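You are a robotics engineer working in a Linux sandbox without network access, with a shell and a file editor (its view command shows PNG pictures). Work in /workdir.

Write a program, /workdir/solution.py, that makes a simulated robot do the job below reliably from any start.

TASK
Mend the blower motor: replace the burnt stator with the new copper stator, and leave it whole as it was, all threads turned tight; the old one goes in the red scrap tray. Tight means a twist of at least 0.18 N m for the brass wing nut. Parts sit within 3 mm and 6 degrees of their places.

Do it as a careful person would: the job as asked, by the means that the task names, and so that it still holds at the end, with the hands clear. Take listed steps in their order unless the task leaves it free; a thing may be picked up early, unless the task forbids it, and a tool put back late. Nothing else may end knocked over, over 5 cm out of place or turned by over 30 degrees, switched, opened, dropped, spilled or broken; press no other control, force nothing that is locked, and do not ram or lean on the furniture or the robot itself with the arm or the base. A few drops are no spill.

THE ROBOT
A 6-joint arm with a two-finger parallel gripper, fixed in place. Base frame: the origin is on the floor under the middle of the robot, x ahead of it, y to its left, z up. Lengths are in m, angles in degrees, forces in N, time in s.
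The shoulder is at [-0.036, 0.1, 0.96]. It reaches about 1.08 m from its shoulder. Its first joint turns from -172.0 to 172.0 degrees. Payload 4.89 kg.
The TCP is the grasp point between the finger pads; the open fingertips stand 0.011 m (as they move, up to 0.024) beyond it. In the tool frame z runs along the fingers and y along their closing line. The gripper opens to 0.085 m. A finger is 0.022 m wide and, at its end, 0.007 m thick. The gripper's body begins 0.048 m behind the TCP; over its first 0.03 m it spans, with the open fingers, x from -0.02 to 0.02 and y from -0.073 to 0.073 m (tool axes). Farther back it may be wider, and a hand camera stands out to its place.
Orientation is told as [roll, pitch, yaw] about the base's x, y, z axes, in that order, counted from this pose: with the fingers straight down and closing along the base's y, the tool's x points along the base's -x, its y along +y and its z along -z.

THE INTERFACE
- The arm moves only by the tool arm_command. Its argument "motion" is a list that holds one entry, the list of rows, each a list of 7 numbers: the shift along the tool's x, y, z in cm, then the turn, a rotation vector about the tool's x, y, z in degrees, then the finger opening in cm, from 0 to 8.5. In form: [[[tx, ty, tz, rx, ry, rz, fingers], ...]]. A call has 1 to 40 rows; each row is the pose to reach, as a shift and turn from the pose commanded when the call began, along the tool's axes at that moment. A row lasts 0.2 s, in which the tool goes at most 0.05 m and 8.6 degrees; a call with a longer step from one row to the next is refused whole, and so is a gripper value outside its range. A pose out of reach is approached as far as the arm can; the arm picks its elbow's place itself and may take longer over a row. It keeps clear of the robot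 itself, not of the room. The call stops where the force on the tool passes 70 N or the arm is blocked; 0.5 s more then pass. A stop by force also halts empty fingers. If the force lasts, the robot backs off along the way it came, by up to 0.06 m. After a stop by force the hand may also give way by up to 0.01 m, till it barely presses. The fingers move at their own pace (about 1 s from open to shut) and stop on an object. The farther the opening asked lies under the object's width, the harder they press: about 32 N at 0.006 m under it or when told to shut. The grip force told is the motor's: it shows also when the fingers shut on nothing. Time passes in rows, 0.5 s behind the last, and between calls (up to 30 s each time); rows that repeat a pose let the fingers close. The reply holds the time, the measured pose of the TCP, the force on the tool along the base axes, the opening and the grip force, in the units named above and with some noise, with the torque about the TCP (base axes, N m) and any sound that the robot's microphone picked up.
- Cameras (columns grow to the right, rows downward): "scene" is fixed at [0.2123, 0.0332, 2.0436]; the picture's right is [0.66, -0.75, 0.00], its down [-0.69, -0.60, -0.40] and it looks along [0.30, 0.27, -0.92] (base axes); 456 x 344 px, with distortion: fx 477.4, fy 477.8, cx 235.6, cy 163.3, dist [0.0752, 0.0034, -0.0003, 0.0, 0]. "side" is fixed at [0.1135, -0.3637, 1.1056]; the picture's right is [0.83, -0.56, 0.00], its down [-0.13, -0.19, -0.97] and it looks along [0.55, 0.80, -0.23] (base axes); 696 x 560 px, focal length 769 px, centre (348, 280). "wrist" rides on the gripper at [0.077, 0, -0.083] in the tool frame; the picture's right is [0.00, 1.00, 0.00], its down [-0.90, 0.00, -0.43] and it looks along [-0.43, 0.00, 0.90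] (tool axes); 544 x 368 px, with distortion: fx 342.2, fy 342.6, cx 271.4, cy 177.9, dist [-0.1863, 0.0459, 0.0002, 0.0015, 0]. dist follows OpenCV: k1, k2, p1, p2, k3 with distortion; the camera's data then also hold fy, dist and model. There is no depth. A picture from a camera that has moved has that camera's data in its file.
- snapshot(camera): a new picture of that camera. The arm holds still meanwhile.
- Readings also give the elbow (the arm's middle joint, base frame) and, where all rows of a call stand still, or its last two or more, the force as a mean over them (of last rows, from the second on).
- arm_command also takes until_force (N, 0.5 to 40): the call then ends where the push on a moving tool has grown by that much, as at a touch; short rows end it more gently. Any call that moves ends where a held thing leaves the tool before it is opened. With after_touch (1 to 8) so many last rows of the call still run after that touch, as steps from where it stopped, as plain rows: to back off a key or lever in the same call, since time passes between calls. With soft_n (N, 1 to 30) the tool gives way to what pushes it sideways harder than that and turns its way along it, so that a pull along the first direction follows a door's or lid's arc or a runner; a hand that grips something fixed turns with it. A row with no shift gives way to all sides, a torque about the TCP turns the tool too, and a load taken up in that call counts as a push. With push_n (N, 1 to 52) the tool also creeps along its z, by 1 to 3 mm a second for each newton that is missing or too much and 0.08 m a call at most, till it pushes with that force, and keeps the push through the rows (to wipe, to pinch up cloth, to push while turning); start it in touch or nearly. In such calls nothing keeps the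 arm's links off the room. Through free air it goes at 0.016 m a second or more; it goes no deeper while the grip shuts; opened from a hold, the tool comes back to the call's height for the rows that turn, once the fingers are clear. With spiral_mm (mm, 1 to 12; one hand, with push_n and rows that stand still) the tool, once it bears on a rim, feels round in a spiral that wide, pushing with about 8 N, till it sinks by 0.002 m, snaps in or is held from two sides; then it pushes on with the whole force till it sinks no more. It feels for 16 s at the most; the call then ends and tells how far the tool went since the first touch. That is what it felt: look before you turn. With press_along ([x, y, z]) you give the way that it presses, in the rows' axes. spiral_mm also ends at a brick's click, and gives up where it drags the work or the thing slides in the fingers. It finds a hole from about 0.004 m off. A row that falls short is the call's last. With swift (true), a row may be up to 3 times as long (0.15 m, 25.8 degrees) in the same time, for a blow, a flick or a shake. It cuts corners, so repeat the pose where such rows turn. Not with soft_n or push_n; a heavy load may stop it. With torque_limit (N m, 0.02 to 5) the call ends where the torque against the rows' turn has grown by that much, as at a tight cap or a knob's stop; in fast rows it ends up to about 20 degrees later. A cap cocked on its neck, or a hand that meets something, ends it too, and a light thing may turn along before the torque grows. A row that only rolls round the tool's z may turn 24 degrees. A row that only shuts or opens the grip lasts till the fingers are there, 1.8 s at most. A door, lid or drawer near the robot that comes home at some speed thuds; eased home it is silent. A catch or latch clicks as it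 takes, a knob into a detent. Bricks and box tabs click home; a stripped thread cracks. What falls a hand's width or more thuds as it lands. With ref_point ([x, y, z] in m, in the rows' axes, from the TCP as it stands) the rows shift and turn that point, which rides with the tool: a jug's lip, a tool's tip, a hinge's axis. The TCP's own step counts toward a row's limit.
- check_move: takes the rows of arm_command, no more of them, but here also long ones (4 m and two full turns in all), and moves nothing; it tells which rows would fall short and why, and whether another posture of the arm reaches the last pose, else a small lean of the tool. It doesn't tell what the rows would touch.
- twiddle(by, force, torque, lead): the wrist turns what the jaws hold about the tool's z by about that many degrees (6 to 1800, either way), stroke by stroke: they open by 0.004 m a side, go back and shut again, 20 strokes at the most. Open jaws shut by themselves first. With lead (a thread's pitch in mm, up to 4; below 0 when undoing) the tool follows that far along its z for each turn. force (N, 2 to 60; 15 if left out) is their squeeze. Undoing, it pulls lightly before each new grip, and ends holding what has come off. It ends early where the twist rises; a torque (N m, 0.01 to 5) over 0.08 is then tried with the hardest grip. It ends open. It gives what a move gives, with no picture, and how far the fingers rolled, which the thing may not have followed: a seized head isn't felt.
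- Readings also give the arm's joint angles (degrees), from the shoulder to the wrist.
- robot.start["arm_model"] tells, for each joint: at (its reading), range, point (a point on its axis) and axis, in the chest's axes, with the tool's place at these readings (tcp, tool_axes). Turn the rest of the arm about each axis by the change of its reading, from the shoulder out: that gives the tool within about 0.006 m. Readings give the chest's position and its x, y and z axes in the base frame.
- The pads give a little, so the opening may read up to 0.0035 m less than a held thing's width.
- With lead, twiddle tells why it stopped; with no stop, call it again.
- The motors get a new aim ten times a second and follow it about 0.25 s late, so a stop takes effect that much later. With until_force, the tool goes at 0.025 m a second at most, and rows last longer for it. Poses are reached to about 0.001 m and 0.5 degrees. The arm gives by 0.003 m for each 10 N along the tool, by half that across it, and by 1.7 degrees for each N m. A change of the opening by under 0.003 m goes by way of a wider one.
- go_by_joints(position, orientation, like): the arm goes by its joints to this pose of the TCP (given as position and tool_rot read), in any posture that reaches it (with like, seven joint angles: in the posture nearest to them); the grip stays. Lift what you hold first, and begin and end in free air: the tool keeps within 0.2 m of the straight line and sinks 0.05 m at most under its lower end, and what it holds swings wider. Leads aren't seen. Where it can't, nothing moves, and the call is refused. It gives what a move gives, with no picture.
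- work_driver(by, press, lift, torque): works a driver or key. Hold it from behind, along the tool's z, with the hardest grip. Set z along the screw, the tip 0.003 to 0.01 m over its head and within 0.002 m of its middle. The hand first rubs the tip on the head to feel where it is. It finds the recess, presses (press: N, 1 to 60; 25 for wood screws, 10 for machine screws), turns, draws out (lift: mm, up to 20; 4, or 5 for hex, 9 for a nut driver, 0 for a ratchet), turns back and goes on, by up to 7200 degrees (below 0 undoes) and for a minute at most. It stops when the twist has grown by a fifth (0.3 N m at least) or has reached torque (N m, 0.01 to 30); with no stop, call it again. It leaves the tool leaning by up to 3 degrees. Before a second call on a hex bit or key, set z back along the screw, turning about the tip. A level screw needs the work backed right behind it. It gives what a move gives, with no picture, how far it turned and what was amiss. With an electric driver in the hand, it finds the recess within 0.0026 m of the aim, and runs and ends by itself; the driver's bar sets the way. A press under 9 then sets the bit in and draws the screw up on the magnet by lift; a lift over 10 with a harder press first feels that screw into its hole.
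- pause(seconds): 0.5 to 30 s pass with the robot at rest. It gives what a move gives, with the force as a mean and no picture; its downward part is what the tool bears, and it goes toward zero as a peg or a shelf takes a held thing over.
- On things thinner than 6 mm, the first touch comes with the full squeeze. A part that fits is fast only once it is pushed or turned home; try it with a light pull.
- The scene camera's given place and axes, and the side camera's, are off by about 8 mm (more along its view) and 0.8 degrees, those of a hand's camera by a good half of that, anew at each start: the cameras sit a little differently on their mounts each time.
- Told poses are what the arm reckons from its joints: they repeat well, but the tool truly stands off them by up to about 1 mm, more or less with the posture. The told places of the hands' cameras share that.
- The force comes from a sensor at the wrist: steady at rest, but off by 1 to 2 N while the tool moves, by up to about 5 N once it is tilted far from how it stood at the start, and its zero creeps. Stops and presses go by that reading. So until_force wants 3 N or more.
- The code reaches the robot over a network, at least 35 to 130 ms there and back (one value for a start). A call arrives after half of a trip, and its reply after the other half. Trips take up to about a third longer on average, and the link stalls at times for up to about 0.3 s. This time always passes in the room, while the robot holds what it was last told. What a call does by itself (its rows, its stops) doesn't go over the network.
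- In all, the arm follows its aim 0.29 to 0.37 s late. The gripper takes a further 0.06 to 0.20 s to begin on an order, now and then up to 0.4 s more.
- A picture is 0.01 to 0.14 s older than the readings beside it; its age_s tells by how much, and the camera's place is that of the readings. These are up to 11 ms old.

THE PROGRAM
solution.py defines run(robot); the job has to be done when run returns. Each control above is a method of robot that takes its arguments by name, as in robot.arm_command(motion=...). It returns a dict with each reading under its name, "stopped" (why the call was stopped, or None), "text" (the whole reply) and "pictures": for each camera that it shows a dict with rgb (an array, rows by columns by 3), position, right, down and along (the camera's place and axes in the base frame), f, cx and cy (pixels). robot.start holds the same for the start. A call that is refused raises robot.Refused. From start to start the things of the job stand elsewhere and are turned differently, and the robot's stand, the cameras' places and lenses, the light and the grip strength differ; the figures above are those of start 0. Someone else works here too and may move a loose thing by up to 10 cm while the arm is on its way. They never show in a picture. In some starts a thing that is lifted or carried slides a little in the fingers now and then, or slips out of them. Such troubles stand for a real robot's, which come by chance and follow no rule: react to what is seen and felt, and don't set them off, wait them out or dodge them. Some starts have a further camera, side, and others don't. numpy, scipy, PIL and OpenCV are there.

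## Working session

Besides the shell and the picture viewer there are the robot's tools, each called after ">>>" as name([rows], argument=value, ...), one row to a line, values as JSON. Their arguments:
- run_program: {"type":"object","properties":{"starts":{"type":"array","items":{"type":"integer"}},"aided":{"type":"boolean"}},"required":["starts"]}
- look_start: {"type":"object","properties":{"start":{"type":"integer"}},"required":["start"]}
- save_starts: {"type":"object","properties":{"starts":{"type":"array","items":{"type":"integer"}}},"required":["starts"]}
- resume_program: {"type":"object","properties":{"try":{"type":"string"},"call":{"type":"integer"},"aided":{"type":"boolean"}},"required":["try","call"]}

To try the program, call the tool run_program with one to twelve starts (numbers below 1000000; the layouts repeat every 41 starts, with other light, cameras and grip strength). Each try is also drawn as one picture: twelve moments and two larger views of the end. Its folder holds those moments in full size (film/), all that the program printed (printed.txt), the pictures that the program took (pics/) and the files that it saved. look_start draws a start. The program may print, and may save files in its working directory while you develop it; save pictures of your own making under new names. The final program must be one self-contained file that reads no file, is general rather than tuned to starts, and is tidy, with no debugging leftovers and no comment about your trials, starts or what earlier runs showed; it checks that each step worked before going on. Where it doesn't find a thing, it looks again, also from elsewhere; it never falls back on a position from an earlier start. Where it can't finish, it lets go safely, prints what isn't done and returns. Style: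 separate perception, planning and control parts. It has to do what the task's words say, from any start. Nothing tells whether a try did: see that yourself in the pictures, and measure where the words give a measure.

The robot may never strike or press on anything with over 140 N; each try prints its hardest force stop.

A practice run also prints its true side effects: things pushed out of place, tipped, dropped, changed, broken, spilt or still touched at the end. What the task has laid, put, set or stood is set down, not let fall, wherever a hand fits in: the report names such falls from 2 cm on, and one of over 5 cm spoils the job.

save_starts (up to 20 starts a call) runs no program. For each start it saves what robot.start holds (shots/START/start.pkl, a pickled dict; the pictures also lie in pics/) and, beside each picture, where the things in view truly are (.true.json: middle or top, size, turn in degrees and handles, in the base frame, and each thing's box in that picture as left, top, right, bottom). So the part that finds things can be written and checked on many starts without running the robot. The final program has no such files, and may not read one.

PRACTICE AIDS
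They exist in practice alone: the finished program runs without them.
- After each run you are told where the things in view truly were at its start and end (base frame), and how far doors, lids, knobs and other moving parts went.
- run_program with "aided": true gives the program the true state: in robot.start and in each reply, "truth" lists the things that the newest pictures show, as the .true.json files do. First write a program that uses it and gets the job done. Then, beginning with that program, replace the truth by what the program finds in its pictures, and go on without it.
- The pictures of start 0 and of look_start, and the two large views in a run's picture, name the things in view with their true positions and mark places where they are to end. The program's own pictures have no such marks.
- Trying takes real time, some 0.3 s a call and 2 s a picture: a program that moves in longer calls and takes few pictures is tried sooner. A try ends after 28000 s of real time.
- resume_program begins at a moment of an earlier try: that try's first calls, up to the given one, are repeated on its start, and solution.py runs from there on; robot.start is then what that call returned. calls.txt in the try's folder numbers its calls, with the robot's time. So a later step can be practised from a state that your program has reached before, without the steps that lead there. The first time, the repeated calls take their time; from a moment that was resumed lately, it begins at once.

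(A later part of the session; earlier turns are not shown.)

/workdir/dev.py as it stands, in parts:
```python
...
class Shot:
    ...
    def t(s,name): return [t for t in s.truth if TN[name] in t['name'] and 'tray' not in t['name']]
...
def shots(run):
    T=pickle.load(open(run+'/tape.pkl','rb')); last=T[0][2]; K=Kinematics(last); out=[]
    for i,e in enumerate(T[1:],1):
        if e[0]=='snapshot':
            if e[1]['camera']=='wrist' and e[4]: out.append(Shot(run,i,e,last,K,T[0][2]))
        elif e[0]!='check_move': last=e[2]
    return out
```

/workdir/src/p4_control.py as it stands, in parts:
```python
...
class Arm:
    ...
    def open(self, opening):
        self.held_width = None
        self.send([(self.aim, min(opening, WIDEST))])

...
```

```bash
cd /workdir && cat src/p4*
```

```text
# ======================================================================================
# Control: moving, feeling, gripping and turning
# ======================================================================================

class Stuck(Exception):
    """The job cannot go on."""


class Upset(Exception):
    """Something went otherwise than planned; the step starts afresh with a look."""


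class Arm:
    """Keeps track of the commanded pose, which the rows of each call are counted from."""

    SQUEEZE = 0.006

    def __init__(self, robot):
        self.robot = robot
        self.kinematics = Kinematics(robot.start)
        self.reply = robot.start
        self.aim = self.pose
        self.opening = min(self.width, WIDEST)
        self.held_width = None

    @property
    def pose(self):
        return read_pose(self.reply)

    @property
    def width(self):
        return self.reply["width"]

    def send(self, rows, **limits):
        """Runs (pose, opening) rows. Returns why they stopped early, if they did."""
        for first in range(0, len(rows), 40):
            batch, origin = rows[first:first + 40], self.aim
            motion = [[*(100 * origin.local(pose.p)), *turn_vector(origin.R.T @ pose.R), 100 * opening]
                      for pose, opening in batch]
            self.reply = self.robot.arm_command(motion=[np.round(motion, 5).tolist()], **limits)
            self.aim, self.opening = batch[-1]
            stopped = self.reply["stopped"]
            if stopped or "push_n" in limits:
                self.aim = self.pose
            if self.held_width and self.width < self.held_width - min(0.003, self.held_width / 2):
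                self.held_width = None
                raise Upset("the part slipped out of the fingers")
            if stopped:
                return stopped
        return None

    def move(self, *goals, opening=None, pace=0.04, settle=1):
        """Goes through free air by way of the given poses."""
        opening = self.opening if opening is None else opening
        poses = [self.aim]
        for goal in goals:
            poses += self.kinematics.path(poses[-1], goal, pace)
        poses += poses[-1:] * settle
        if self.send([(pose, opening) for pose in poses[1:]]):
            raise Upset("the arm was stopped on its way")

    def feel(self, goal, force=4.0, pace=0.004):
        """Goes straight to a pose unless something is met. Returns whether it met something."""
        start = self.aim
        poses = self.kinematics.path(start, goal, pace)
        if not self.send([(pose, self.opening) for pose in poses], until_force=force):
            return False
        way = unit(goal.p - start.p)
        if np.linalg.norm(np.cross(self.pose.p - start.p, way)) < 0.002:
            self.aim = Pose(start.p + way * ((self.pose.p - start.p) @ way), goal.R)
        return True

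    def feel_round(self, radius, push):
        """Pushes along the fingers and feels round for a hole. Returns how far the hand sank."""
        start = self.pose
        self.send([(self.aim, self.opening)] * 3, push_n=push, spiral_mm=1000 * radius)
        return start.local(self.pose.p)[2]

    def force(self):
        """The mean force on the tool at rest."""
        self.send([(self.aim, self.opening)] * 2)
        return np.array(self.reply.get("mean force", self.reply["wrist_force"]))

    def twist(self, readings=3):
        """The mean torque about the vertical at rest."""
        values = []
        for _ in range(readings):
            self.send([(self.aim, self.opening)])
            values.append(self.reply["torque"][2])
        return float(np.mean(values))

    def open(self, opening):
        self.held_width = None
        self.send([(self.aim, min(opening, WIDEST))])

    def grip(self, width, tolerance):
        """Closes on a thing of the given width. Returns whether it is held."""
        self.open(max(0.0, width - tolerance - self.SQUEEZE))
        if abs(self.width - width) <= tolerance and self.reply["finger_force"] > 8:
            self.held_width = self.width
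        return self.held_width is not None

    def look(self, mount):
        hand = Body(hand_shape(round(max(self.width, 0.0), 3)), self.pose)
        return View(self.robot.snapshot(camera="wrist")["pictures"]["wrist"], mount, hand)

    def look_from_above(self):
        return View(self.robot.snapshot(camera="scene")["pictures"]["scene"])


class Lookout:
    """Takes the hand camera where it is needed and keeps the map of the workplace true."""

    BENCH_HEIGHTS = (0.74, 0.6, 0.88)

    def __init__(self, arm):
        self.arm, self.kinematics = arm, arm.kinematics
        self.mount = np.zeros(6)
        self.place = None
        self.sightings, self.overviews = [], []

    def look(self):
        return self.arm.look(self.mount)

    def go(self, goal, opening=None, without=(), load=None):
        """Moves to a pose by a way that is clear of everything known."""
        start = self.arm.aim
        opening = self.arm.opening if opening is None else opening
        way = self.place.route(start, goal, max(opening, self.arm.width), without, load)
        self.arm.move(*(way or self.place.way_over_the_top(start, goal)), opening=opening)

    def look_at(self, target, distance, yaw=0.0, pitch=0.0):
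        self.go(self.place.viewpoint(target, distance, yaw, pitch), WIDEST)
        return self.look()

    def places_to_search(self):
        """Where the motor may be: as the scene camera suggests, and then all round."""
        for bearing in (None, 0, 40, -40, 80, -80):
            if bearing is not None:
                yield self.kinematics.base * (1, 1, 0) + 0.75 * towards(bearing) + self.BENCH_HEIGHTS[0] * Z
            view = self.arm.look_from_above()
            for height in self.BENCH_HEIGHTS:
                for hint in motor_hints(view, height):
                    if 0.4 < apart(hint, self.kinematics.base) < 1.0:
                        yield hint
                        break

    def survey(self):
        """Finds the motor and views it from several sides, which also calibrates the camera."""
        for hint in self.places_to_search():
            goal = self.kinematics.viewpoint(hint + 0.03 * Z, 0.45)
            goal = goal.raised(max(0.0, self.BENCH_HEIGHTS[0] + 0.32 - goal.p[2]))
            self.arm.move(self.kinematics.within_reach(goal), opening=WIDEST)
            view = self.look()
            found = [find_motor(view, near) for near in [hint, *motor_hints(view, hint[2])]]
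            motor = next((pose for pose in found if pose is not None), None)
            if motor is not None:
                break
        else:
            raise Stuck("the motor cannot be found")
        self.place = Workplace(self.kinematics, motor)
        self.sightings, self.overviews = [(view, motor)], [view]
        aside = np.cross(Z, self.kinematics.outward(motor.p))
        views = [(0, 0, 0.06), (90, 0, 0), (0, 25, 0), (-90, 0, 0), (0, 0, -0.06),
                 (-45, 0, 0), (0, 12, 0), (45, 0, 0)]
        for count, (yaw, pitch, side) in enumerate(views):
            if count >= 5 and len(self.sightings) >= 6:
                break
            target = motor.p + 0.075 * Z + side * aside
            self.arm.move(self.kinematics.viewpoint(target, 0.21 + pitch / 800, yaw, pitch))
            view = self.look()
            seen = find_motor(view, motor.p)
            if seen is not None:
                self.sightings.append((view, seen))
        if len(self.sightings) < 4:
            raise Stuck("the motor cannot be seen clearly")
        self.calibrate()
        self.overviews.append(self.look_at(self.place.motor @ (0.1, -0.1, 0), 0.42))
        for view in self.overviews:
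            self.place.note_bare_bench(view)
        for name in ("tray", "new stator"):
            seen = find(self.overviews[-1], KINDS[name], self.place, self.place.others())
            if seen and seen[0].plausible:
                self.place.note(name, seen[0].pose)
            else:
                self.locate(name)

    def calibrate(self, height=None):
        motor, self.mount = calibrate(self.sightings, height)
        self.place.note_motor(motor)

    def examine(self, name):
        """Looks at a noted thing from two sides. Notes it exactly, or forgets it if it is not there."""
        place, kind, views = self.place, KINDS[name], []
        for hand in sorted(place.close_views(name), key=lambda hand: apart(hand.p, self.arm.aim.p)):
            self.go(hand, WIDEST)
            views.append(self.look())
        point = place.bodies[name].middle
        place.forget(name)
        seen = identify(views, kind, point, place.others(), place.level)
        if np.linalg.norm(seen.pose @ kind.shape.middle - point) > 0.4 * kind.shape.radius:
            seen = identify(views, kind, seen.pose @ kind.shape.middle, place.others(), place.level)
        if seen.plausible:
            phase = coil_phase(views, seen.pose) if kind is NEW_STATOR else 0
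            place.note(name, seen.pose @ Pose.standing((0, 0, 0), phase))
        return seen.plausible

    def locate(self, name):
        """Finds a thing, where it was last seen or else anywhere on the bench."""
        place = self.place
        if name in place.bodies and self.examine(name):
            return
        for target, distance, yaw in list(place.search_views(name)):
            view = self.look_at(target, distance, yaw)
            for seen in find(view, KINDS[name], place, place.others())[:2]:
                place.note(name, seen.pose)
                if self.examine(name):
                    return
        raise Stuck(f"the {name} cannot be found")

    def confirm(self, name, held=None):
        """Looks whether a thing is still where it was noted, and notes it more exactly."""
        view, kind, body = self.look(), KINDS[name], self.place.bodies[name]
        others = self.place.others(name) + ([held] if held else [])
        if has_moved(view, kind, body, others):
            self.place.forget(name)
            raise Upset(f"the {name} is not where it was")
        errors = slack(0.001, 0, 0, 2 * bool(kind.period))
        self.place.note(name, judge([view], kind, body.pose, others, errors).pose)


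class Handler:
    """Picks parts up, carries them and sets them down."""

    def __init__(self, arm, lookout):
        self.arm, self.lookout, self.kinematics = arm, lookout, arm.kinematics
        self.name = self.load = self.grasp = None

    @property
    def place(self):
        return self.lookout.place

    @property
    def part(self):
        """The held part, in the base frame."""
        return Body(self.load.shape, self.arm.pose @ self.load.pose)

    def take(self, name, grasp):
        """Closes the fingers, which stand round a part, and takes it off the map."""
        self.place.seated.discard(name)
        if not self.arm.grip(grasp.width, min(0.003, 0.6 * grasp.width)):
            self.arm.open(grasp.opening)
            raise Upset(f"the fingers missed the {name}")
        self.name, self.grasp = name, grasp
        self.load = Body(KINDS[name].shape, grasp.hand.inverse)
        self.place.forget(name)

    def pick(self, name, grasp):
        """Takes hold of a located part, looking again on the way in, and lifts it."""
        arm, place = self.arm, self.place
        loose = name not in place.seated

        def hand():
            return place.bodies[name].pose @ grasp.hand

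        self.lookout.go(place.hover(hand(), place.bodies[name]), grasp.opening)
        if loose:
            self.lookout.confirm(name)
            arm.move(place.hover(hand(), place.bodies[name]), settle=0)
        if arm.feel(hand(), pace=0.005) and np.linalg.norm(arm.aim.p - hand().p) > 0.003:
            place.seated.discard(name)
            raise Upset(f"the fingers met something on the way to the {name}")
        if loose:
            self.lookout.confirm(name)
        arm.move(hand())
        self.take(name, grasp)
        self.lift()

    def lift(self):
        """Draws the part off the shaft, or back along the fingers until it is clear of the bench."""
        part, place, hand = self.part, self.place, self.arm.aim
        if place.is_over_shaft(part):
            goal = hand.raised(max(0.0, place.level + SHAFT_TOP - part.bottom) + 0.006)
        else:
            goal = hand.backed(max(0.02, place.level + TRAVEL_HEIGHT - part.bottom) / -hand.axis[2])
        if self.arm.feel(self.kinematics.within_reach(goal, 0), force=20, pace=0.005):
            self.arm.feel(hand, force=30)
            self.let_go()
            raise Upset("the part is caught")

    def look_at_load(self):
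        """Measures how the part sits in the fingers."""
        view, hand, kind = self.lookout.look(), self.arm.pose, KINDS[self.name]
        errors = np.array([0.001, 0.0002, 0.0007, 0, 1.5, 1.5 * (kind is END_SHIELD)])
        seen = judge([view], kind, self.part.pose, self.place.others(), errors, axes=hand.R)
        self.load = Body(self.load.shape, hand.inverse @ seen.pose)

    def carry(self, hand):
        self.lookout.go(self.kinematics.within_reach(hand, 0), load=self.load)

    def let_go(self):
        """Opens the fingers and draws them back."""
        part, arm = self.part, self.arm
        self.place.note(self.name, part.pose)
        self.name = self.load = None
        arm.open(self.grasp.opening)
        arm.move(self.kinematics.within_reach(self.place.hover(arm.aim, part), 0), pace=0.015)

    def set_down(self, hand):
        """Lowers the part from over a place until it stands there. Returns whether it does."""
        if not self.arm.feel(hand.raised(0.006), force=3, pace=0.005):
            self.arm.feel(hand.raised(-0.003), force=3, pace=0.0012)
        if self.arm.aim.p[2] > hand.p[2] + 0.006:
            self.arm.move(hand.raised(TRAVEL_HEIGHT), pace=0.015)
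            return False
        self.let_go()
        return True

    def park(self):
        """Stands the part on a free spot of the bench."""
        for _ in range(4):
            hand = self.place.parking_place(self.load, self.grasp.opening, self.arm.aim)
            if hand is None:
                break
            spot = hand @ self.load.middle
            self.carry(hand.raised(TRAVEL_HEIGHT))
            if self.set_down(hand):
                return
            self.place.bare &= apart(self.place.grid, spot) > 0.05
        raise Stuck(f"there is no free spot for the {self.name}")

    def pick_anyhow(self, name):
        """Picks a located part up. Returns whether the grasp is one to fit it with."""
        for grasps in (FITTING_GRASPS, MOVING_GRASPS):
            grasp = self.place.choose_grasp(name, grasps[KINDS[name]])
            if grasp:
                self.pick(name, grasp)
                return grasps is FITTING_GRASPS
        self.place.seated.discard(name)
        raise Upset(f"there is no way to grasp the {name}")

    def fetch(self, name):
        """Takes a located part in a fitting grasp, first standing it on a better spot if need be."""
        for _ in range(4):
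            if self.pick_anyhow(name):
                return
            self.park()
            self.lookout.locate(name)
        raise Upset(f"the {name} does not come to stand upright")

    def put_aside(self, name):
        """Takes a located part to a free spot, unless it stands on the bench already."""
        if not self.place.stands_on_bench(name):
            self.pick_anyhow(name)
            self.park()

    def press_home(self, name, top, opening):
        """Presses a fitted part down with the fingertips. Returns how far it stands over its seat."""
        arm, yaw = self.arm, lean_and_yaw(self.arm.aim)[1]
        hand = tips_at(self.place.seat(name) @ (top * Z), yaw, opening)
        arm.move(hand.raised(0.015), opening=opening, pace=0.015)
        arm.feel(hand.raised(-0.006), force=12, pace=0.0015)
        height = arm.pose.p[2] - hand.p[2]
        arm.move(hand.raised(0.06), pace=0.015)
        return height

    def recover(self):
        """After an upset: frees the hand and draws it back."""
        arm = self.arm
        if self.name and not arm.held_width:
            self.place.note(self.name, self.part.pose)
            self.place.forget(self.name)
            self.name = self.load = None
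        if self.name:
            self.lift()
            self.park()
        else:
            arm.open(max(arm.opening, min(arm.width + 0.008, WIDEST), 0.016))
            arm.feel(self.kinematics.within_reach(arm.aim.backed(0.05), 0), force=20, pace=0.005)


class NutTurner:
    """Turns a wing nut on its stud in half turns, letting go for the way back."""

    OPEN = 0.036
    STRADDLE = 0.009
    OVER_STUD = STUD_TOP - NUT_SEAT - 0.0004
    TIGHT = 0.32

    def __init__(self, arm, stud, wings, rise):
        """`wings` is the direction of the nut's wings and `rise` its height over its seat."""
        self.arm, self.stud, self.rise = arm, np.array(stud, float), rise
        top = tips_at(self.stud + (NUT_HUB + THREAD_LENGTH + 0.004) * Z, 0, 0)
        self.lean = arm.kinematics.lean_to_reach(top)
        self.ahead = arm.kinematics.swivel(self.stud)
        self.yaw = self.ahead + wrap(wings - self.ahead, 180)

    def hand(self, lift=0.0):
        """The hand's pose on the wings: over the hub, and never so low as to pinch the stud."""
        height = max(self.rise + NUT_HUB + 0.001, self.OVER_STUD) + lift
        return tips_at(self.stud + height * Z, self.yaw, WING_THICKNESS, self.lean)

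    def clear(self):
        return self.arm.kinematics.within_reach(self.hand(lift=0.04))

    def sweep(self, by, opening, step=22.5):
        """Rows that turn the hand; with shut fingers, it follows the thread."""
        count = math.ceil(abs(by) / step - 1e-6)
        rows = []
        for _ in range(count):
            self.yaw += by / count
            self.rise += 0 if opening else THREAD_PITCH * by / count / 360
            rows.append((self.hand(), opening))
        return rows

    def room(self, direction):
        """How far the hand may turn in one stroke."""
        return min(180.0, ROLL_LIMIT - direction * (self.yaw - self.ahead))

    def grip(self, direction, room):
        """Shuts the fingers on the wings, half a turn back if the stroke needs that room."""
        rows = []
        if self.room(direction) < room:
            rows = [(self.hand(), self.OPEN)] + self.sweep(-180 * direction, self.OPEN)
            rows.append((self.hand(), self.OPEN))
        self.arm.send(rows + [(self.hand(), 0.0)] * 2)
        if not 0.0005 < self.arm.width < WING_THICKNESS + 0.0015:
            raise Upset("the fingers missed the nut's wings")

    def find_hub(self):
        """Lowers the fingers astride the wings onto the hub, which tells the nut's height."""
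        self.arm.move(self.hand(lift=0.005), opening=self.STRADDLE, pace=0.01, settle=4)
        if not self.arm.feel(self.hand(lift=-0.007), force=3, pace=0.0012):
            raise Upset("the nut is not on its stud")
        self.rise = (self.arm.pose @ (fingertip(WING_THICKNESS) * Z))[2] - NUT_HUB - self.stud[2]
        self.arm.move(self.hand())

    def is_held_down(self):
        """Pulls at the gripped nut to see whether the thread holds it."""
        before = self.arm.force()[2]
        self.arm.move(self.hand(lift=0.0025))
        held = self.arm.force()[2] < before - 3
        if held:
            self.arm.move(self.hand())
        return held

    def undo(self):
        """Unscrews the nut and ends holding it."""
        for _ in range(22):
            self.grip(1, 145)
            self.arm.send(self.sweep(self.room(1), 0) + [(self.hand(), 0.0)])
            if self.rise > THREAD_LENGTH - 0.0008 and not self.is_held_down():
                return
            self.rise = min(self.rise, THREAD_LENGTH)
        raise Upset("the nut does not come off")

    def run_down(self):
        """Screws the nut down until it is nearly on its seat, or meets resistance."""
        checked = False
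        while self.rise > 0.0004 + 1e-6:
            stroke = min(180.0, (self.rise - 0.0004) / THREAD_PITCH * 360)
            self.grip(-1, min(stroke, 145))
            rows = self.sweep(-min(stroke, self.room(-1)), 0)
            if self.arm.send(rows + rows[-1:], torque_limit=0.22):
                self.yaw = self.ahead + wrap(lean_and_yaw(self.arm.pose)[1] - self.ahead)
                break
            if not checked and self.rise < THREAD_LENGTH - 0.001:
                checked = True
                if not self.is_held_down():
                    self.arm.feel(self.hand(), force=3, pace=0.0012)
                    raise Upset("the nut has not taken the thread")

    def nudge(self, by):
        """Turns by a small step. Returns the twist that the nut then bears."""
        self.arm.send(self.sweep(by, 0))
        return self.arm.reply["torque"][2]

    def tighten(self, most):
        """Turns on in small steps, by `most` at the most. Returns whether the nut is tight."""
        zero = self.arm.twist()
        self.grip(-1, most)
        start, twist = self.yaw, 0.0
        while twist < self.TIGHT and start - self.yaw < most:
            twist = self.nudge(-2.5 if twist < 0.13 else -1.5) - zero
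        tight = twist >= self.TIGHT
        for _ in range(5):
            if twist > 0.1:
                twist = self.nudge(1.5) - zero
        return tight

    def withdraw(self):
        self.arm.open(0.02)
        self.arm.move(self.clear())
```

```bash
cd /workdir && cat src/p5*; cat dbg.py; cat dev.py
```

```text
# ======================================================================================
# The job
# ======================================================================================

class Repair:
    """The steps of the repair; each of them can be started afresh after an upset."""

    ATTEMPTS = 8

    def __init__(self, robot):
        self.arm = Arm(robot)
        self.lookout = Lookout(self.arm)
        self.handler = Handler(self.arm, self.lookout)
        self.turners = {}
        self.height_felt = False

    @property
    def place(self):
        return self.lookout.place

    def steps(self):
        return [("find the motor, the tray and the new stator", self.lookout.survey),
                *((f"take the {name} off", partial(self.take_nut_off, name)) for name in NUTS),
                ("take the end shield off", self.take_shield_off),
                ("put the old stator in the tray", self.scrap_old_stator),
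                ("fit the new stator", self.fit_new_stator),
                ("fit the end shield", self.fit_shield),
                *((f"screw the {name} on", partial(self.fit_nut, name)) for name in NUTS),
                ("tighten the nuts", self.tighten_nuts),
                ("check the finished work", self.inspect)]

    def persist(self, title, step):
        for attempt in range(self.ATTEMPTS):
            try:
                if attempt:
                    self.handler.recover()
                return step()
            except Upset as upset:
                print(f"{title}: {upset}; starting the step again")
                self.turners.clear()
        raise Stuck("the same step goes wrong again and again")

    def locate_if_loose(self, name):
        if name not in self.place.seated:
            self.lookout.locate(name)

    def reach_nut(self, name):
        """Puts the fingers astride the wings of a nut that was seen on its stud."""
        pose, stud = self.place.bodies[name].pose, self.place.seat(name).p
        turner = self.turners[name] = NutTurner(self.arm, stud, pose.yaw, pose.p[2] - stud[2])
        self.lookout.go(turner.clear(), turner.STRADDLE)
        turner.find_hub()
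        return turner

    def take_nut_off(self, name):
        place, handler = self.place, self.handler
        self.lookout.locate(name)
        if not place.is_on_stud(name):
            return handler.put_aside(name)
        turner = self.reach_nut(name)
        if not self.height_felt:
            self.height_felt = True
            self.lookout.calibrate(place.level + turner.rise)
            turner.stud, turner.rise = place.seat(name).p, 0.0
        turner.undo()
        handler.take(name, WING_GRASPS[0])
        handler.lift()
        handler.park()

    def take_shield_off(self):
        self.locate_if_loose("end shield")
        self.handler.put_aside("end shield")

    def scrap_old_stator(self, name="old stator"):
        place, handler, lookout = self.place, self.handler, self.lookout
        lookout.locate("tray")
        self.locate_if_loose(name)
        if place.is_in_tray(name) and not place.choose_grasp(name, FITTING_GRASPS[OLD_STATOR]):
            return
        handler.fetch(name)
        floor = place.bodies["tray"].pose.raised(TRAY_FLOOR)
        hand = place.placing(handler.load, [floor.turned(yaw * Z) for yaw in range(0, 360, 15)],
                             handler.grasp.opening)
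        if hand is None:
            raise Upset("the hand has no room in the tray")
        handler.carry(hand.raised(TRAVEL_HEIGHT))
        lookout.confirm("tray", handler.part)
        if not handler.set_down(hand):
            raise Upset("something is in the way in the tray")
        lookout.locate(name)
        if not place.is_in_tray(name):
            raise Upset("the old stator is not in the tray")

    def lower_over_shaft(self, seat, gap):
        """Lowers the held part along the shaft, feeling its way, to a gap over its seat."""
        arm, handler = self.arm, self.handler
        above = seat.raised(self.place.level + SHAFT_TOP + 0.006 - seat.p[2])
        handler.carry(above @ handler.load.pose.inverse)
        handler.look_at_load()
        arm.move(above @ handler.load.pose.inverse)
        height = (seat @ handler.load.pose.inverse).p[2] + gap
        for _ in range(4):
            arm.feel(arm.aim.raised(height - arm.aim.p[2]), force=4, pace=0.0025)
            if arm.pose.p[2] < height + 0.004:
                return handler.let_go()
            if arm.feel_round(0.003, 8) < 0.0015:
                break
        raise Upset("the part does not go down to its seat")

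    def check_seat(self, name, top, opening):
        if abs(self.handler.press_home(name, top, opening)) > 0.0018:
            raise Upset(f"the {name} does not sit right")
        self.place.note_seated(name)

    def fit_new_stator(self, name="new stator"):
        """The palm would meet the shaft, so the stator is let go just over its seat."""
        place, handler, gap = self.place, self.handler, 0.0055
        self.lookout.locate(name)
        handler.fetch(name)
        seats = [place.seat(name).raised(gap + 0.002).turned(yaw * Z) for yaw in range(0, 360, 45)]
        hand = place.placing(handler.load, seats, WIDEST)
        if hand is None:
            raise Upset("the hand has no room at the motor")
        self.lower_over_shaft((hand @ handler.load.pose).raised(-gap - 0.002), gap)
        self.check_seat(name, STATOR_HEIGHT, 0.048)

    def fit_shield(self, name="end shield"):
        place, handler = self.place, self.handler
        self.lookout.locate(name)
        handler.fetch(name)
        seat = place.seat(name)
        if not self.arm.kinematics.reaches(seat @ handler.load.pose.inverse):
            seat = seat.turned(180 * Z)
        self.lower_over_shaft(seat, -0.001)
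        self.check_seat(name, SHIELD_FACE, 0.045)

    def start_nut(self, name):
        """Lowers the held nut onto its stud, down to where the thread begins."""
        arm, handler, stud = self.arm, self.handler, self.place.seat(name).p
        turner = NutTurner(arm, stud, arm.kinematics.swivel(stud) + 60, THREAD_LENGTH)
        handler.carry(turner.hand(lift=0.02))
        handler.look_at_load()
        held = (turner.hand() @ handler.load.pose).p
        goal = turner.hand().shifted(stud + THREAD_LENGTH * Z - held)
        arm.move(arm.kinematics.within_reach(goal.raised(0.011), 0))
        arm.feel(goal.raised(-0.002), force=3, pace=0.0012)
        for _ in range(2):
            if arm.pose.p[2] > goal.p[2] + 0.002:
                arm.feel_round(0.004, 6)
        if arm.pose.p[2] > goal.p[2] + 0.002:
            raise Upset("the nut does not go onto its stud")
        self.place.note(name, handler.part.pose)
        handler.name = handler.load = None
        arm.open(turner.STRADDLE)
        turner.find_hub()
        if abs(turner.rise - THREAD_LENGTH) > 0.002:
            raise Upset("the nut does not sit on the thread")
        turner.rise = THREAD_LENGTH
        self.turners[name] = turner
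        return turner

    def fit_nut(self, name):
        self.lookout.locate(name)
        if self.place.is_on_stud(name):
            turner = self.reach_nut(name)
        else:
            self.handler.fetch(name)
            turner = self.start_nut(name)
        turner.run_down()
        turner.withdraw()
        self.place.note_seated(name)

    def return_to_nut(self, name):
        if name not in self.turners:
            self.lookout.locate(name)
            return self.reach_nut(name)
        turner = self.turners[name]
        self.lookout.go(turner.clear(), 0.02)
        self.arm.move(turner.hand(lift=0.01), settle=0)
        if self.arm.feel(turner.hand(), pace=0.003):
            raise Upset("the fingers met the nut")
        return turner

    def tighten_nuts(self):
        """By turns and a little at a time, so that the shield stays level."""
        tight_in_a_row = 0
        for name in list(NUTS) * 12:
            turner = self.return_to_nut(name)
            tight_in_a_row = tight_in_a_row + 1 if turner.tighten(60) else 0
            turner.withdraw()
            if tight_in_a_row > len(NUTS):
                return
        raise Stuck("the nuts do not get tight")

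    def inspect(self):
        place, lookout = self.place, self.lookout
        for name in ("tray", "old stator"):
            lookout.locate(name)
        if not place.is_in_tray("old stator"):
            self.scrap_old_stator()
        lookout.locate("end shield")
        shield, seat = place.bodies["end shield"].pose, place.seat("end shield")
        if np.linalg.norm(shield.p - seat.p) > 0.003 or shield.tilt > 4:
            raise Stuck("the end shield is not in its place")

    def stand_clear(self):
        """Puts down what the hand holds and raises it."""
        arm = self.arm
        try:
            self.handler.recover()
        except (Stuck, Upset):
            if arm.held_width:
                arm.feel(arm.aim.raised(-0.2), force=3, pace=0.005)
                arm.open(arm.width + 0.012)
        arm.feel(arm.kinematics.within_reach(arm.aim.raised(0.08)), force=20, pace=0.005)


def run(robot):
    repair = Repair(robot)
    steps = repair.steps()
    try:
        while steps:
            repair.persist(*steps[0])
            steps.pop(0)
        print("Done: the new stator is in, both nuts are tight and the old stator is in the tray.")
    except (Stuck, robot.Refused) as trouble:
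        print(f"Stopping, as {trouble}. Not done: {'; '.join(title for title, _ in steps)}.")
    with suppress(Upset, robot.Refused):
        repair.stand_clear()


# ---- development harness (never part of the final file)
import pickle as _pk, traceback as _tb, time as _time, sys as _sys
_LOG=open('log.txt','w'); _T0=_time.process_time()
np.set_printoptions(precision=4,suppress=True,linewidth=200)
def log(*a): print(*a,file=_LOG,flush=True)
def truth(name,reply=None):
    return [t for t in (reply or Spy.last).get('truth',[]) if name in t['name']]
_TN={'right nut':'nut','left nut':'nut','end shield':'shield','old stator':'burnt','new stator':'copper','tray':'scrap'}
def _where():
    f=_sys._getframe(2); names=[]
    while f:
        n=f.f_code.co_name
        if n not in ('send','f','w','persist','run','<module>','<lambda>','look') and f.f_code.co_filename==_where.__code__.co_filename: names.append(n)
        f=f.f_back
    return '.'.join(names[::-1][-3:])
class Spy:
    last=None; n=0; tag=''; lookout=None; handler=None; seen=[]
    def __init__(s,r): s.r=r; s.start=r.start; s.Refused=r.Refused; s.tape=[('start',{},r.start)]; Spy.last=r.start; Spy.me=s
    def __getattr__(s,name):
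        def f(**k):
            out=getattr(s.r,name)(**k); Spy.n+=1; w=_where(); L=Spy.lookout; H=Spy.handler; st=None
            if name=='snapshot':
                Spy.seen=out.get('truth',[])
                if L and L.place: st=dict(mount=L.mount,motor=(L.place.motor.p,L.place.motor.R),bodies={n:(b.pose.p,b.pose.R) for n,b in L.place.bodies.items()},seated=set(L.place.seated),held=H and H.name and (H.name,H.load.pose.p,H.load.pose.R))
                log(f'  {Spy.n} snap',k['camera'],w)
            elif name!='check_move':
                Spy.last=out
                log(f'  {Spy.n} t{out["time_s"]:.0f}',w,len(k['motion'][0]) if 'motion' in k else name,' '.join(f'{a[:5]}={b:.3g}' for a,b in k.items() if a!='motion' and np.isscalar(b)),*out['position'],'|',*out['tool_rot'],'F',*out.get('mean force',out['wrist_force']),'Tz',out['torque'][2],'w',out['width'],out['finger_force'],(out['stopped'] or '')[:90],out.get('sound','') or '')
            s.tape.append((name,k,out,Spy.tag or w,st))
            return out
        return f
def _err(name,pose):
    ts=[t for t in Spy.seen if _TN[name] in t['name']]
    if not ts: return ''
    c=pose@KINDS[name].shape.middle; t=min(ts,key=lambda t:np.linalg.norm(c-t.get('centre',t.get('top'))))
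    return 'err %s tilt %.0f/%s dyaw %.1f'%(((c-t.get('centre',t.get('top')))*1000).round(1),pose.tilt,t.get('tilt'),wrap(pose.yaw-t['yaw'],KINDS[name].period or 45))
def _trace(owner,name,after):
    old=owner[name] if isinstance(owner,dict) else getattr(owner,name)
    def w(*a,**k):
        r=old(*a,**k); after(r,*a,**k); return r
    owner.__setitem__(name,w) if isinstance(owner,dict) else setattr(owner,name,w)
_KN={WING_NUT:'left nut',END_SHIELD:'end shield',OLD_STATOR:'old stator',NEW_STATOR:'new stator',SCRAP_TRAY:'tray'}
def _s(kind,s): return 'ov %.2f ed %.2f %s'%(s.overlap,s.edges,_err(_KN[kind],s.pose))
_trace(Lookout,'__init__',lambda r,s,*a: setattr(Spy,'lookout',s))
_trace(Handler,'__init__',lambda r,s,*a: setattr(Spy,'handler',s))
def _cal(r,s,*a):
    t=truth('shield',s.arm.robot.start); M=s.place.motor
    log('CAL',len(s.sightings),(M.p-[*t[0]['centre'][:2],0.735])*1000 if t else M.p,wrap(M.yaw-t[0]['yaw']) if t else M.yaw,0,s.mount)
_trace(Lookout,'calibrate',_cal)
_depth=[0]; _find=find; _identify=identify
def find(view,kind,*a,**k):
    _depth[0]+=1; r=_find(view,kind,*a,**k); _depth[0]-=1
    log('FIND',_KN[kind],*[_s(kind,s)+';' for s in r[:2]]); return r
def identify(views,kind,*a,**k):
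    _depth[0]+=1; r=_identify(views,kind,*a,**k); _depth[0]-=1
    if not _depth[0]: log('IDENT',Spy.n,_KN[kind],_s(kind,r))
    return r
_trace(globals(),'judge',lambda r,view,kind,*a,**k: _depth[0] or log('JUDGE',Spy.n,_KN[kind],_s(kind,r)))
_trace(globals(),'coil_phase',lambda r,views,pose: log('PHASE',_err('new stator',pose@Pose.standing((0,0,0),r))))
_trace(Handler,'look_at_load',lambda r,s,*a: log('LOAD',s.name,((s.load.pose.p-s.grasp.hand.inverse.p)*1000).round(2),turn_vector(s.load.pose.R@s.grasp.hand.R).round(1)))
_trace(Handler,'press_home',lambda r,s,n,*a: log('PRESS',n,'%.2f'%(r*1000)))
_trace(Handler,'take',lambda r,s,n,g: log('TOOK',n,'lean %.0f in part %.0f w %.4f/%.4f'%(180-s.arm.aim.tilt,180-g.hand.tilt,s.arm.width,g.width)))
_trace(NutTurner,'find_hub',lambda r,s: log('HUB %.2f'%(s.rise*1000)))
_TQ=[]
_trace(NutTurner,'nudge',lambda r,s,*a: _TQ.append('%.0f:%.2f'%(-s.rise/THREAD_PITCH*360,r)))
def _tight(r,s,*a): log('TIGHT',r,'yaw %.0f'%wrap(s.yaw-Spy.lookout.place.motor.yaw,180),*(_TQ if max(float(x.split(':')[1]) for x in _TQ)>0.13 else [_TQ[0],_TQ[-1]])); _TQ.clear()
_trace(NutTurner,'tighten',_tight)
_trace(Arm,'feel_round',lambda r,s,*a: log('SPIRAL %.1f'%(r*1000),s.reply['text'].split('first touch')[-1][:32],(s.reply['stopped'] or '')[17:60]))
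_trace(Upset,'__init__',lambda r,s,*a: log('UPSET',Spy.n,*a))
_trace(Stuck,'__init__',lambda r,s,*a: log('STUCK',Spy.n,*a))
_persist=Repair.persist
def _p(s,title,step): log('STEP',title,'call',Spy.n,'t',Spy.last['time_s']); return _persist(s,title,step)
Repair.persist=_p
def harness(body):
    def run(robot):
        spy=Spy(robot)
        if 'wrist' not in spy.start.get('pictures',{}): spy.start=dict(spy.start,pictures=robot.snapshot(camera='wrist')['pictures'])
        try: body(spy)
        except Exception: log(_tb.format_exc()); print(_tb.format_exc()[-500:])
        finally:
            _pk.dump(spy.tape,open('tape.pkl','wb')); print('calls',Spy.n,'t',Spy.last.get('time_s'),'cpu %.0f'%(_time.process_time()-_T0))
    return run
run=harness(run)
import sys,pickle,glob,time
sys.path.insert(0,'/workdir')
exec(''.join(open(f).read() for f in sorted(glob.glob('/workdir/src/p[0-9]_*.py'))))
np.set_printoptions(precision=4,suppress=True,linewidth=170)
def draw(view,bodies,scale=3,crop=None,blockers=(),col=(0,255,0),plain=False):
    pts=[]
    for b in bodies:
        P,_=visible_outline(view,b,blockers); pts.append(view.project(b.pose@P))
    pts=np.vstack(pts) if pts else np.zeros((0,2))
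    if crop is None: crop=(0,0,view.rgb.shape[1],view.rgb.shape[0])
    elif np.isscalar(crop):
        c=np.clip(view.project(bodies[0].middle),crop,np.array(view.rgb.shape[1::-1])-crop).astype(int); crop=(c[0]-crop,c[1]-crop,c[0]+crop,c[1]+crop)
    im=cv2.resize(view.rgb[crop[1]:crop[3],crop[0]:crop[2]],None,fx=scale,fy=scale,interpolation=cv2.INTER_CUBIC)
    if not plain:
      for p in pts: cv2.circle(im,tuple(np.round(((p-crop[:2]+0.5)*scale-0.5)*16).astype(int)),12 if scale>2 else 6,col,-1,cv2.LINE_AA,4)
    return im
def label(im,t): cv2.putText(im,t,(3,13),0,0.45,(255,255,0),1); return im
def save(name,ims,cols):
    H=max(i.shape[0] for i in ims); W=max(i.shape[1] for i in ims); cols=min(cols,len(ims))
    S=np.zeros((H*((len(ims)+cols-1)//cols),W*cols,3),np.uint8)
    for k,i in enumerate(ims): S[k//cols*H:k//cols*H+i.shape[0],k%cols*W:k%cols*W+i.shape[1]]=i if i.ndim==3 else i[...,None]
    cv2.imwrite(name,S[:,:,::-1])
def oldview(f,mount=np.zeros(6)):
    d=pickle.load(open(f,'rb')); a=d['arm']
    hand=Body(hand_shape(round(a['width'],3)),Pose(a['position'],Rotation.from_euler('xyz',a['tool_rot'],degrees=True).as_matrix()@np.diag([-1,1,-1.])))
    name,pic=list(d['pictures'].items())[0]
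    v=View(pic,mount,hand if name=='wrist' else None); v.d=d; v.T={t['name']:t for t in d.get('truth',[])}; return v
def tape(run):
    """yields (index, tag, View, truth list) for wrist snapshots, with the calibrated mount"""
    import re
    T=pickle.load(open(run+'/tape.pkl','rb')); L=open(run+'/log.txt').read()
    m=re.search(r'^CAL \d+ \[(.*?)\] (\S+) (\S+) \[(.*?)\]',L,re.M)
    off=np.array(m[1].split(),float)/1000; mount=np.array(m[4].split(),float)
    t=[t for t in T[0][2]['truth'] if 'shield' in t['name']][0]; M=Pose.standing(np.array([*t['centre'][:2],0.735])+off,t['yaw']+float(m[2]))
    last=T[0][2]; out=[]
    for i,e in enumerate(T[1:],1):
        if e[0]=='snapshot':
            if e[1]['camera']=='wrist': out.append((i,e[3],(lambda e=e,last=last: View(e[2]['pictures']['wrist'],mount,Body(hand_shape(round(max(0,last['width']),3)),read_pose(last)))),e[2].get('truth',[])))
        elif e[0]!='check_move': last=e[2]
    return M,off,out
TN={'right nut':'nut','left nut':'nut','end shield':'shield','old stator':'burnt','new stator':'copper','tray':'scrap'}
class Shot:
    def __init__(s,run,i,e,last,K,T0):
        s.run,s.i,s.e,s.last,s.K,s.tag,s.st=run,i,e,last,K,e[3],e[4]; s.truth=e[2].get('truth',[])
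        t=[t for t in T0.get('truth',[]) if 'shield' in t['name']]
        s.off=s.st['motor'][0]-[*t[0]['centre'][:2],0.735] if t else np.zeros(3)
        s.id=run.split('/')[-1].replace('_start','s')+':%d'%i
    def view(s): return View(s.e[2]['pictures']['wrist'],s.st['mount'],Body(hand_shape(round(max(0,s.last['width']),3)),read_pose(s.last)))
    def place(s):
        W=Workplace(s.K,Pose(*s.st['motor']))
        for n in list(W.bodies):
            if n in KINDS: W.forget(n)
        for n,p in s.st['bodies'].items():
            if n in KINDS: W.note(n,Pose(*p))
        W.seated=set(s.st['seated']); return W
    def held(s):
        h=s.st['held']; return h and (h[0],read_pose(s.last)@Pose(*h[1:]))
    def t(s,name): return [t for t in s.truth if TN[name] in t['name'] and 'tray' not in t['name']]
    def true_pose(s,name,k=0):
        t=s.t(name)[k]; P=Pose.standing((0,0,0),t['yaw']); return P.shifted(np.array(t['centre'])+s.off-P@KINDS[name].shape.middle)
def shots(run):
    T=pickle.load(open(run+'/tape.pkl','rb')); last=T[0][2]; K=Kinematics(last); out=[]
    for i,e in enumerate(T[1:],1):
        if e[0]=='snapshot':
            if e[1]['camera']=='wrist' and e[4]: out.append(Shot(run,i,e,last,K,T[0][2]))
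        elif e[0]!='check_move': last=e[2]
    return out
```

View /workdir/start0/pics/000_side.png

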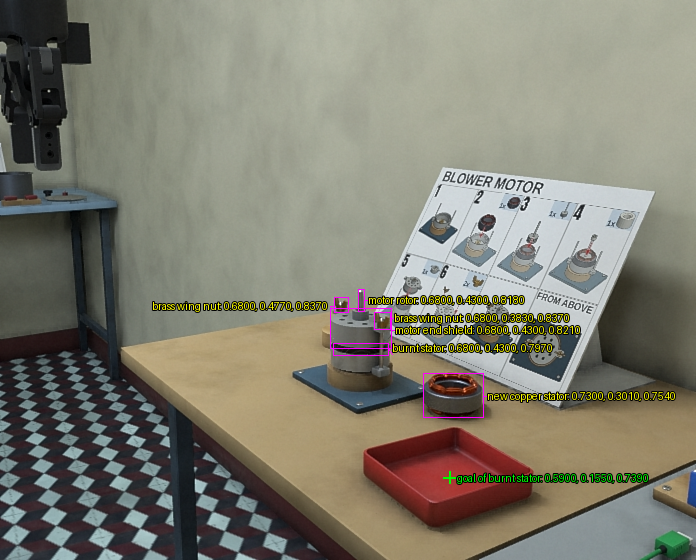

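```bash
cd /workdir && ls runs | tail -30; ls runs/024_start1; grep -v '^  ' runs/024_start1/log.txt | cut -c1-220 | head -100; cat t21.py
```

```text
015_start10
016_start10
016_start13
016_start17
016_start19
016_start2
016_start22
016_start25
016_start5
017_start0
017_start5
017_start8
018_start1
018_start12
018_start20
018_start24
018_start3
018_start7
019_start0
019_start5
020_start0
021_start0
022_start0
023_start0
024_start1
024_start15
024_start16
024_start2
024_start20
024_start8
calls.txt
film
film.png
log.txt
pics
printed.txt
solution.py
tape.pkl
STEP find the motor, the tray and the new stator call 0 t 0.0
CAL 6 [-0.1281  0.3067  0.4884] 0.20908305323939658 0 [ 0.0003 -0.0028  0.0021 -0.3137  0.0656  0.1138]
FIND tray ov 0.97 ed 0.45 err [ 3.  -0.3  0.5] tilt 0/0 dyaw -0.1;
FIND new stator ov 0.59 ed 0.76 err [0.3 0.4 0.5] tilt 0/0 dyaw 9.0;
STEP take the right nut off call 15 t 25.6
IDENT 19 left nut ov 0.67 ed 0.68 err [ 0.3 -0.   0.9] tilt 0/0 dyaw 0.1
HUB -0.36
CAL 6 [-0.1404  0.2986  0.1326] 0.2071169801034216 0 [ 0.0003 -0.003   0.0024 -0.3234  0.0643  0.1138]
TOOK right nut lean 0 in part 0 w 0.0032/0.0032
STEP take the left nut off call 65 t 160.5
IDENT 69 left nut ov 0.70 ed 0.70 err [ 0.6 -0.4  0.4] tilt 0/0 dyaw 0.5
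HUB -0.10
TOOK left nut lean 0 in part 0 w 0.0032/0.0032
STEP take the end shield off call 111 t 291.5
TOOK end shield lean 0 in part 0 w 0.0216/0.0220
STEP put the old stator in the tray call 121 t 316.1
IDENT 125 tray ov 0.93 ed 0.42 err [2.5 1.  0.1] tilt 0/0 dyaw 0.5
TOOK old stator lean 0 in part 0 w 0.0616/0.0620
JUDGE 132 tray ov 0.92 ed 0.42 err [2.7 1.5 0.1] tilt 0/0 dyaw 1.1
IDENT 140 old stator ov 0.70 ed 0.62 err [ 0.3 -0.5 -0.8] tilt 0/0 dyaw -1.0
STEP fit the new stator call 140 t 353.4
IDENT 144 new stator ov 0.73 ed 0.64 err [ 0.5 -0.   0.1] tilt 0/0 dyaw -21.3
PHASE err [ 0.5 -0.   0.1] tilt 0/0 dyaw 15.1
JUDGE 146 new stator ov 0.73 ed 0.59 err [0.2 0.3 0.1] tilt 0/0 dyaw 15.1
JUDGE 149 new stator ov 0.80 ed 0.48 err [0.2 0.2 0.1] tilt 0/0 dyaw 15.1
TOOK new stator lean 0 in part 0 w 0.0728/0.0730
JUDGE 154 new stator ov 0.79 ed 0.56 err [-0.5  0.4  0.3] tilt 1/0 dyaw 15.1
LOAD new stator [-0.15 -0.34  0.08] [-0. -1. -0.]
PRESS new stator -0.28
STEP fit the end shield call 161 t 396.9
IDENT 165 end shield ov 0.90 ed 0.89 err [-0.1 -0.  -0.4] tilt 0/0 dyaw -0.3
UPSET 167 the end shield is not where it was
FIND end shield ov 0.92 ed 0.90 err [ 0.5  0.2 -0.4] tilt 0/0 dyaw 0.1; ov 0.49 ed 0.48 err [143.6 -28.8  94.6] tilt 44/0 dyaw -46.2;
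IDENT 175 end shield ov 0.90 ed 0.88 err [ 0.9  0.2 -0.4] tilt 0/0 dyaw 0.1
JUDGE 177 end shield ov 0.88 ed 0.78 err [ 0.4  0.  -0.4] tilt 0/0 dyaw 0.1
JUDGE 180 end shield ov 0.86 ed 0.78 err [ 0.5  0.1 -0.4] tilt 0/0 dyaw 0.0
TOOK end shield lean 0 in part 0 w 0.0220/0.0220
JUDGE 185 end shield ov 0.83 ed 0.68 err [0.2 0.1 0.1] tilt 0/0 dyaw 0.3
LOAD end shield [-0.41 -0.35  0.16] [ 0.   0.2 -0.4]
PRESS end shield -0.16
STEP screw the right nut on call 192 t 466.3
IDENT 196 left nut ov 0.89 ed 0.62 err [ 0.5 -0.1  0.6] tilt 0/0 dyaw -0.1
JUDGE 198 left nut ov 0.88 ed 0.69 err [0.2 0.4 0.6] tilt 0/0 dyaw -0.1
JUDGE 201 left nut ov 0.88 ed 0.72 err [0.2 0.3 0.6] tilt 0/0 dyaw -0.0
TOOK right nut lean 0 in part 0 w 0.0032/0.0032
JUDGE 206 left nut ov 0.26 ed 0.68 err [-0.1  0.6  0.1] tilt 0/0 dyaw 0.2
LOAD right nut [ 0.37 -0.07  0.11] [ 0.   0.1 -0. ]
SPIRAL 7.3 : [-0.001, 0.0022, -0.0071]
ches  it sank and bears again, or is held from t
HUB 4.80
STEP screw the left nut on call 241 t 592.6
IDENT 245 left nut ov 0.88 ed 0.63 err [0.2 0.3 0.6] tilt 0/0 dyaw 0.5
JUDGE 247 left nut ov 0.90 ed 0.69 err [0.4 0.3 0.6] tilt 0/0 dyaw 0.4
JUDGE 250 left nut ov 0.85 ed 0.75 err [0.3 0.3 0.6] tilt 0/0 dyaw 0.6
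TOOK left nut lean 0 in part 0 w 0.0032/0.0032
JUDGE 255 left nut ov 0.17 ed 0.67 err [-0.1 -0.2  0.4] tilt 0/1 dyaw -0.1
LOAD left nut [-0.48 -0.04 -0.17] [ 0.  0. -0.]
HUB 4.60
STEP tighten the nuts call 289 t 717.8
TIGHT False yaw 71 -178:0.04 -120:0.04
TIGHT False yaw 78 -178:0.03 -120:0.03
TIGHT False yaw 11 -118:0.03 -60:0.05
TIGHT False yaw 18 -118:0.03 -60:0.03
TIGHT False yaw -49 -58:0.04 -0:0.03
TIGHT False yaw -42 -58:0.05 -0:0.07
TIGHT True yaw 88 2:0.10 5:0.10 7:0.12 10:0.12 12:0.11 15:0.15 16:0.13 18:0.14 19:0.13 21:0.18 22:0.15 24:0.16 25:0.19 27:0.18 28:0.19 30:0.19 31:0.19 33:0.19 34:0.22 36:0.24 37:0.22 39:0.24 40:0.29 42:0.29 43:0.27 45:0.
TIGHT True yaw -78 2:0.15 4:0.11 6:0.12 9:0.16 10:0.14 12:0.14 13:0.15 15:0.17 16:0.19 18:0.19 19:0.18 21:0.20 22:0.22 24:0.24 25:0.23 27:0.22 28:0.21 30:0.24 31:0.24 33:0.26 34:0.27 36:0.29 37:0.34 36:-0.09
TIGHT True yaw 87 46:0.32 44:0.03
STEP check the finished work call 567 t 1038.9
IDENT 571 tray ov 0.85 ed 0.45 err [ 0.3 -0.4  0.1] tilt 0/0 dyaw 0.1
IDENT 575 old stator ov 0.71 ed 0.61 err [ 0.2 -0.5 -0.8] tilt 0/0 dyaw -0.9
IDENT 579 end shield ov 0.86 ed 0.86 err [ 0.3 -0.3  0.6] tilt 0/0 dyaw 0.0
exec(open('dev.py').read())
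D=[]
for run in sorted(glob.glob('runs/019_*')+glob.glob('runs/02[4-9]_*')):
    for s in shots(run):
        if s.t('new stator') and 'new stator' in s.st['bodies'] and ('examine' in s.tag or 'confirm' in s.tag or 'locate' in s.tag) and not s.t('new stator')[0].get('tilt'):
            P=s.true_pose('new stator')
            if P.p[2]>0.745: continue
            v=s.view()
            if np.linalg.norm(v.pose.p-P.p)>0.25 or abs(v.project(P@STATOR.middle)-v.centre).max()>110: continue
            f=judge([v],NEW_STATOR,P,s.place().others('new stator'),slack(.001,0,0,0))
            D.append((s.id,s.tag[-7:],v,f.pose))
print(len(D))
a=np.radians(np.arange(0,360,2.)); e=np.c_[np.cos(a),np.sin(a),0*a]; res=[]
for feat in ('copper','light','red'):
  for side in ('all','near','far'):
    for r in np.arange(.021,.035,.0005):
      for z in np.arange(.029,.041,.001):
        H=[]
        for _,tag,v,P in D:
            if feat=='red' and not hasattr(v,'rd'): v.rd=np.log(v.smooth[...,0]+6)-np.log(v.smooth[...,2]+6)
            img=v.rd if feat=='red' else getattr(v.tones,feat)
            c=sample(img,v.project(P@(r*e+z*Z))); k=e@unit(P.local(v.pose.p)*(1,1,0))
            w={'all':1+0*k,'near':np.maximum(k,0),'far':np.maximum(-k,0)}[side]
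            c=c-np.convolve(np.r_[c,c,c],np.ones(23)/23,'same')[180:360]
            H.append(np.mean(w*c*np.exp(8j*a)))
        H=np.array(H); m=H.mean()
        res.append((abs(m)/np.sqrt(np.mean(abs(H-m)**2)),feat,side,r,z,np.degrees(np.angle(m))/8,abs(m)))
res.sort(reverse=True)
for x in res[:25]: print('%.2f %s %s r%.4f z%.3f ph %.1f amp %.3f'%x)
```

```bash
cd /workdir && cat > t22.py <<'E'
exec(open('dev.py').read())
for s in shots('runs/024_start1'):
    if 160<s.i<182: print(s.i,s.tag,[(t['centre'],t['yaw']) for t in s.t('end shield')], s.st['bodies'].get('end shield',[None])[0])
E
python3 t22.py; for s in 2 8 15 16 20; do echo == $s; grep -E 'UPSET|STUCK|HUB|SPIRAL|PRESS|PHASE|CAL' runs/024_start$s/log.txt | cut -c1-150; done
```

```text
163 fit_shield.locate.examine [([0.533, 0.45, 0.755], -45.0)] [0.5329 0.4505 0.7352]
165 fit_shield.locate.examine [([0.533, 0.45, 0.755], -45.0)] [0.5329 0.4505 0.7352]
167 pick_anyhow.pick.confirm [([0.46, 0.493, 0.755], -46.0)] [0.5329 0.45   0.7351]
171 fit_shield.locate.look_at [([0.46, 0.493, 0.755], -46.0)] None
173 fit_shield.locate.examine [([0.46, 0.493, 0.755], -46.0)] [0.4605 0.4932 0.7351]
175 fit_shield.locate.examine [([0.46, 0.493, 0.755], -46.0)] [0.4605 0.4932 0.7351]
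177 pick_anyhow.pick.confirm [([0.46, 0.493, 0.755], -46.0)] [0.4609 0.4932 0.7351]
180 pick_anyhow.pick.confirm [([0.46, 0.493, 0.755], -46.0)] [0.4604 0.493  0.7351]
== 2
CAL 6 [-1.0553 -1.5485  0.1995] -0.10643901529726918 0 [ 0.0029 -0.0029  0.0028 -0.7299 -0.098  -0.0692]
HUB -0.37
CAL 6 [-1.0638 -1.5486 -0.1675] -0.09294035975761972 0 [ 0.0029 -0.0031  0.003  -0.743  -0.0951 -0.0755]
HUB 0.00
PHASE err [-1.8 -1.  -0.2] tilt 0/0 dyaw -7.6
PRESS new stator -0.38
PRESS end shield -0.06
SPIRAL 4.9 : [-0.0001, -0.0001, 0.0]
HUB 4.60
SPIRAL 5.1 : [0.0, 0.0, 0.0]
HUB 4.50
== 8
CAL 6 [-0.7875  0.2059 -4.9206] -0.0008561719554336378 0 [ 0.0027 -0.0046  0.003   0.3433  0.3107 -0.1331]
HUB 4.55
CAL 6 [-0.7817  0.2061 -0.3675] -0.0068569985687645385 0 [ 0.0027 -0.0026 -0.0011  0.3475  0.308  -0.128 ]
HUB -0.10
PHASE err [-0.9  0.7 -0.4] tilt 0/0 dyaw -4.5
PRESS new stator -0.48
UPSET 187 the part slipped out of the fingers
PRESS end shield -0.16
HUB 4.60
HUB 4.71
UPSET 290 the nut has not taken the thread
HUB 3.61
HUB 0.10
== 15
CAL 6 [-0.3154 -0.0139  0.4135] 0.02640224170380634 0 [-0.0004 -0.001  -0.0038 -0.1373 -0.0271  0.0691]
PHASE err [-0.6  0.6  0.4] tilt 0/0 dyaw -0.6
HUB -0.98
CAL 6 [-0.352   0.002  -0.5674] 0.03219589322625893 0 [-0.0004 -0.0014 -0.0029 -0.1568 -0.0259  0.069 ]
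HUB 0.20
PHASE err [-0.7  0.5 -0.6] tilt 0/0 dyaw 0.4
PRESS new stator 0.02
PRESS end shield 0.34
HUB 4.80
HUB 4.80
== 16
CAL 6 [-1.1988 -0.0089  0.668 ] 0.01887919483183964 0 [ 0.0002  0.0011 -0.0082 -0.82   -0.0226 -0.0866]
HUB -0.84
CAL 6 [-1.2377  0.0135 -0.1674] 0.028629777859066508 0 [ 0.0002  0.0007 -0.0074 -0.8383 -0.0234 -0.0883]
STUCK 60 there is no free spot for the right nut
STUCK 61 there is no free spot for the right nut
== 20
CAL 6 [-0.4487  0.3567  4.4898] -0.0035447171809721567 0 [-0.003  -0.0017 -0.0061 -0.2416 -0.3365 -0.1675]
UPSET 24 the nut is not on its stud
UPSET 33 the nut is not on its stud
UPSET 42 the nut is not on its stud
UPSET 51 the nut is not on its stud
UPSET 60 the nut is not on its stud
UPSET 69 the nut is not on its stud
UPSET 78 the nut is not on its stud
UPSET 87 the nut is not on its stud
STUCK 87 the same step goes wrong again and again
```

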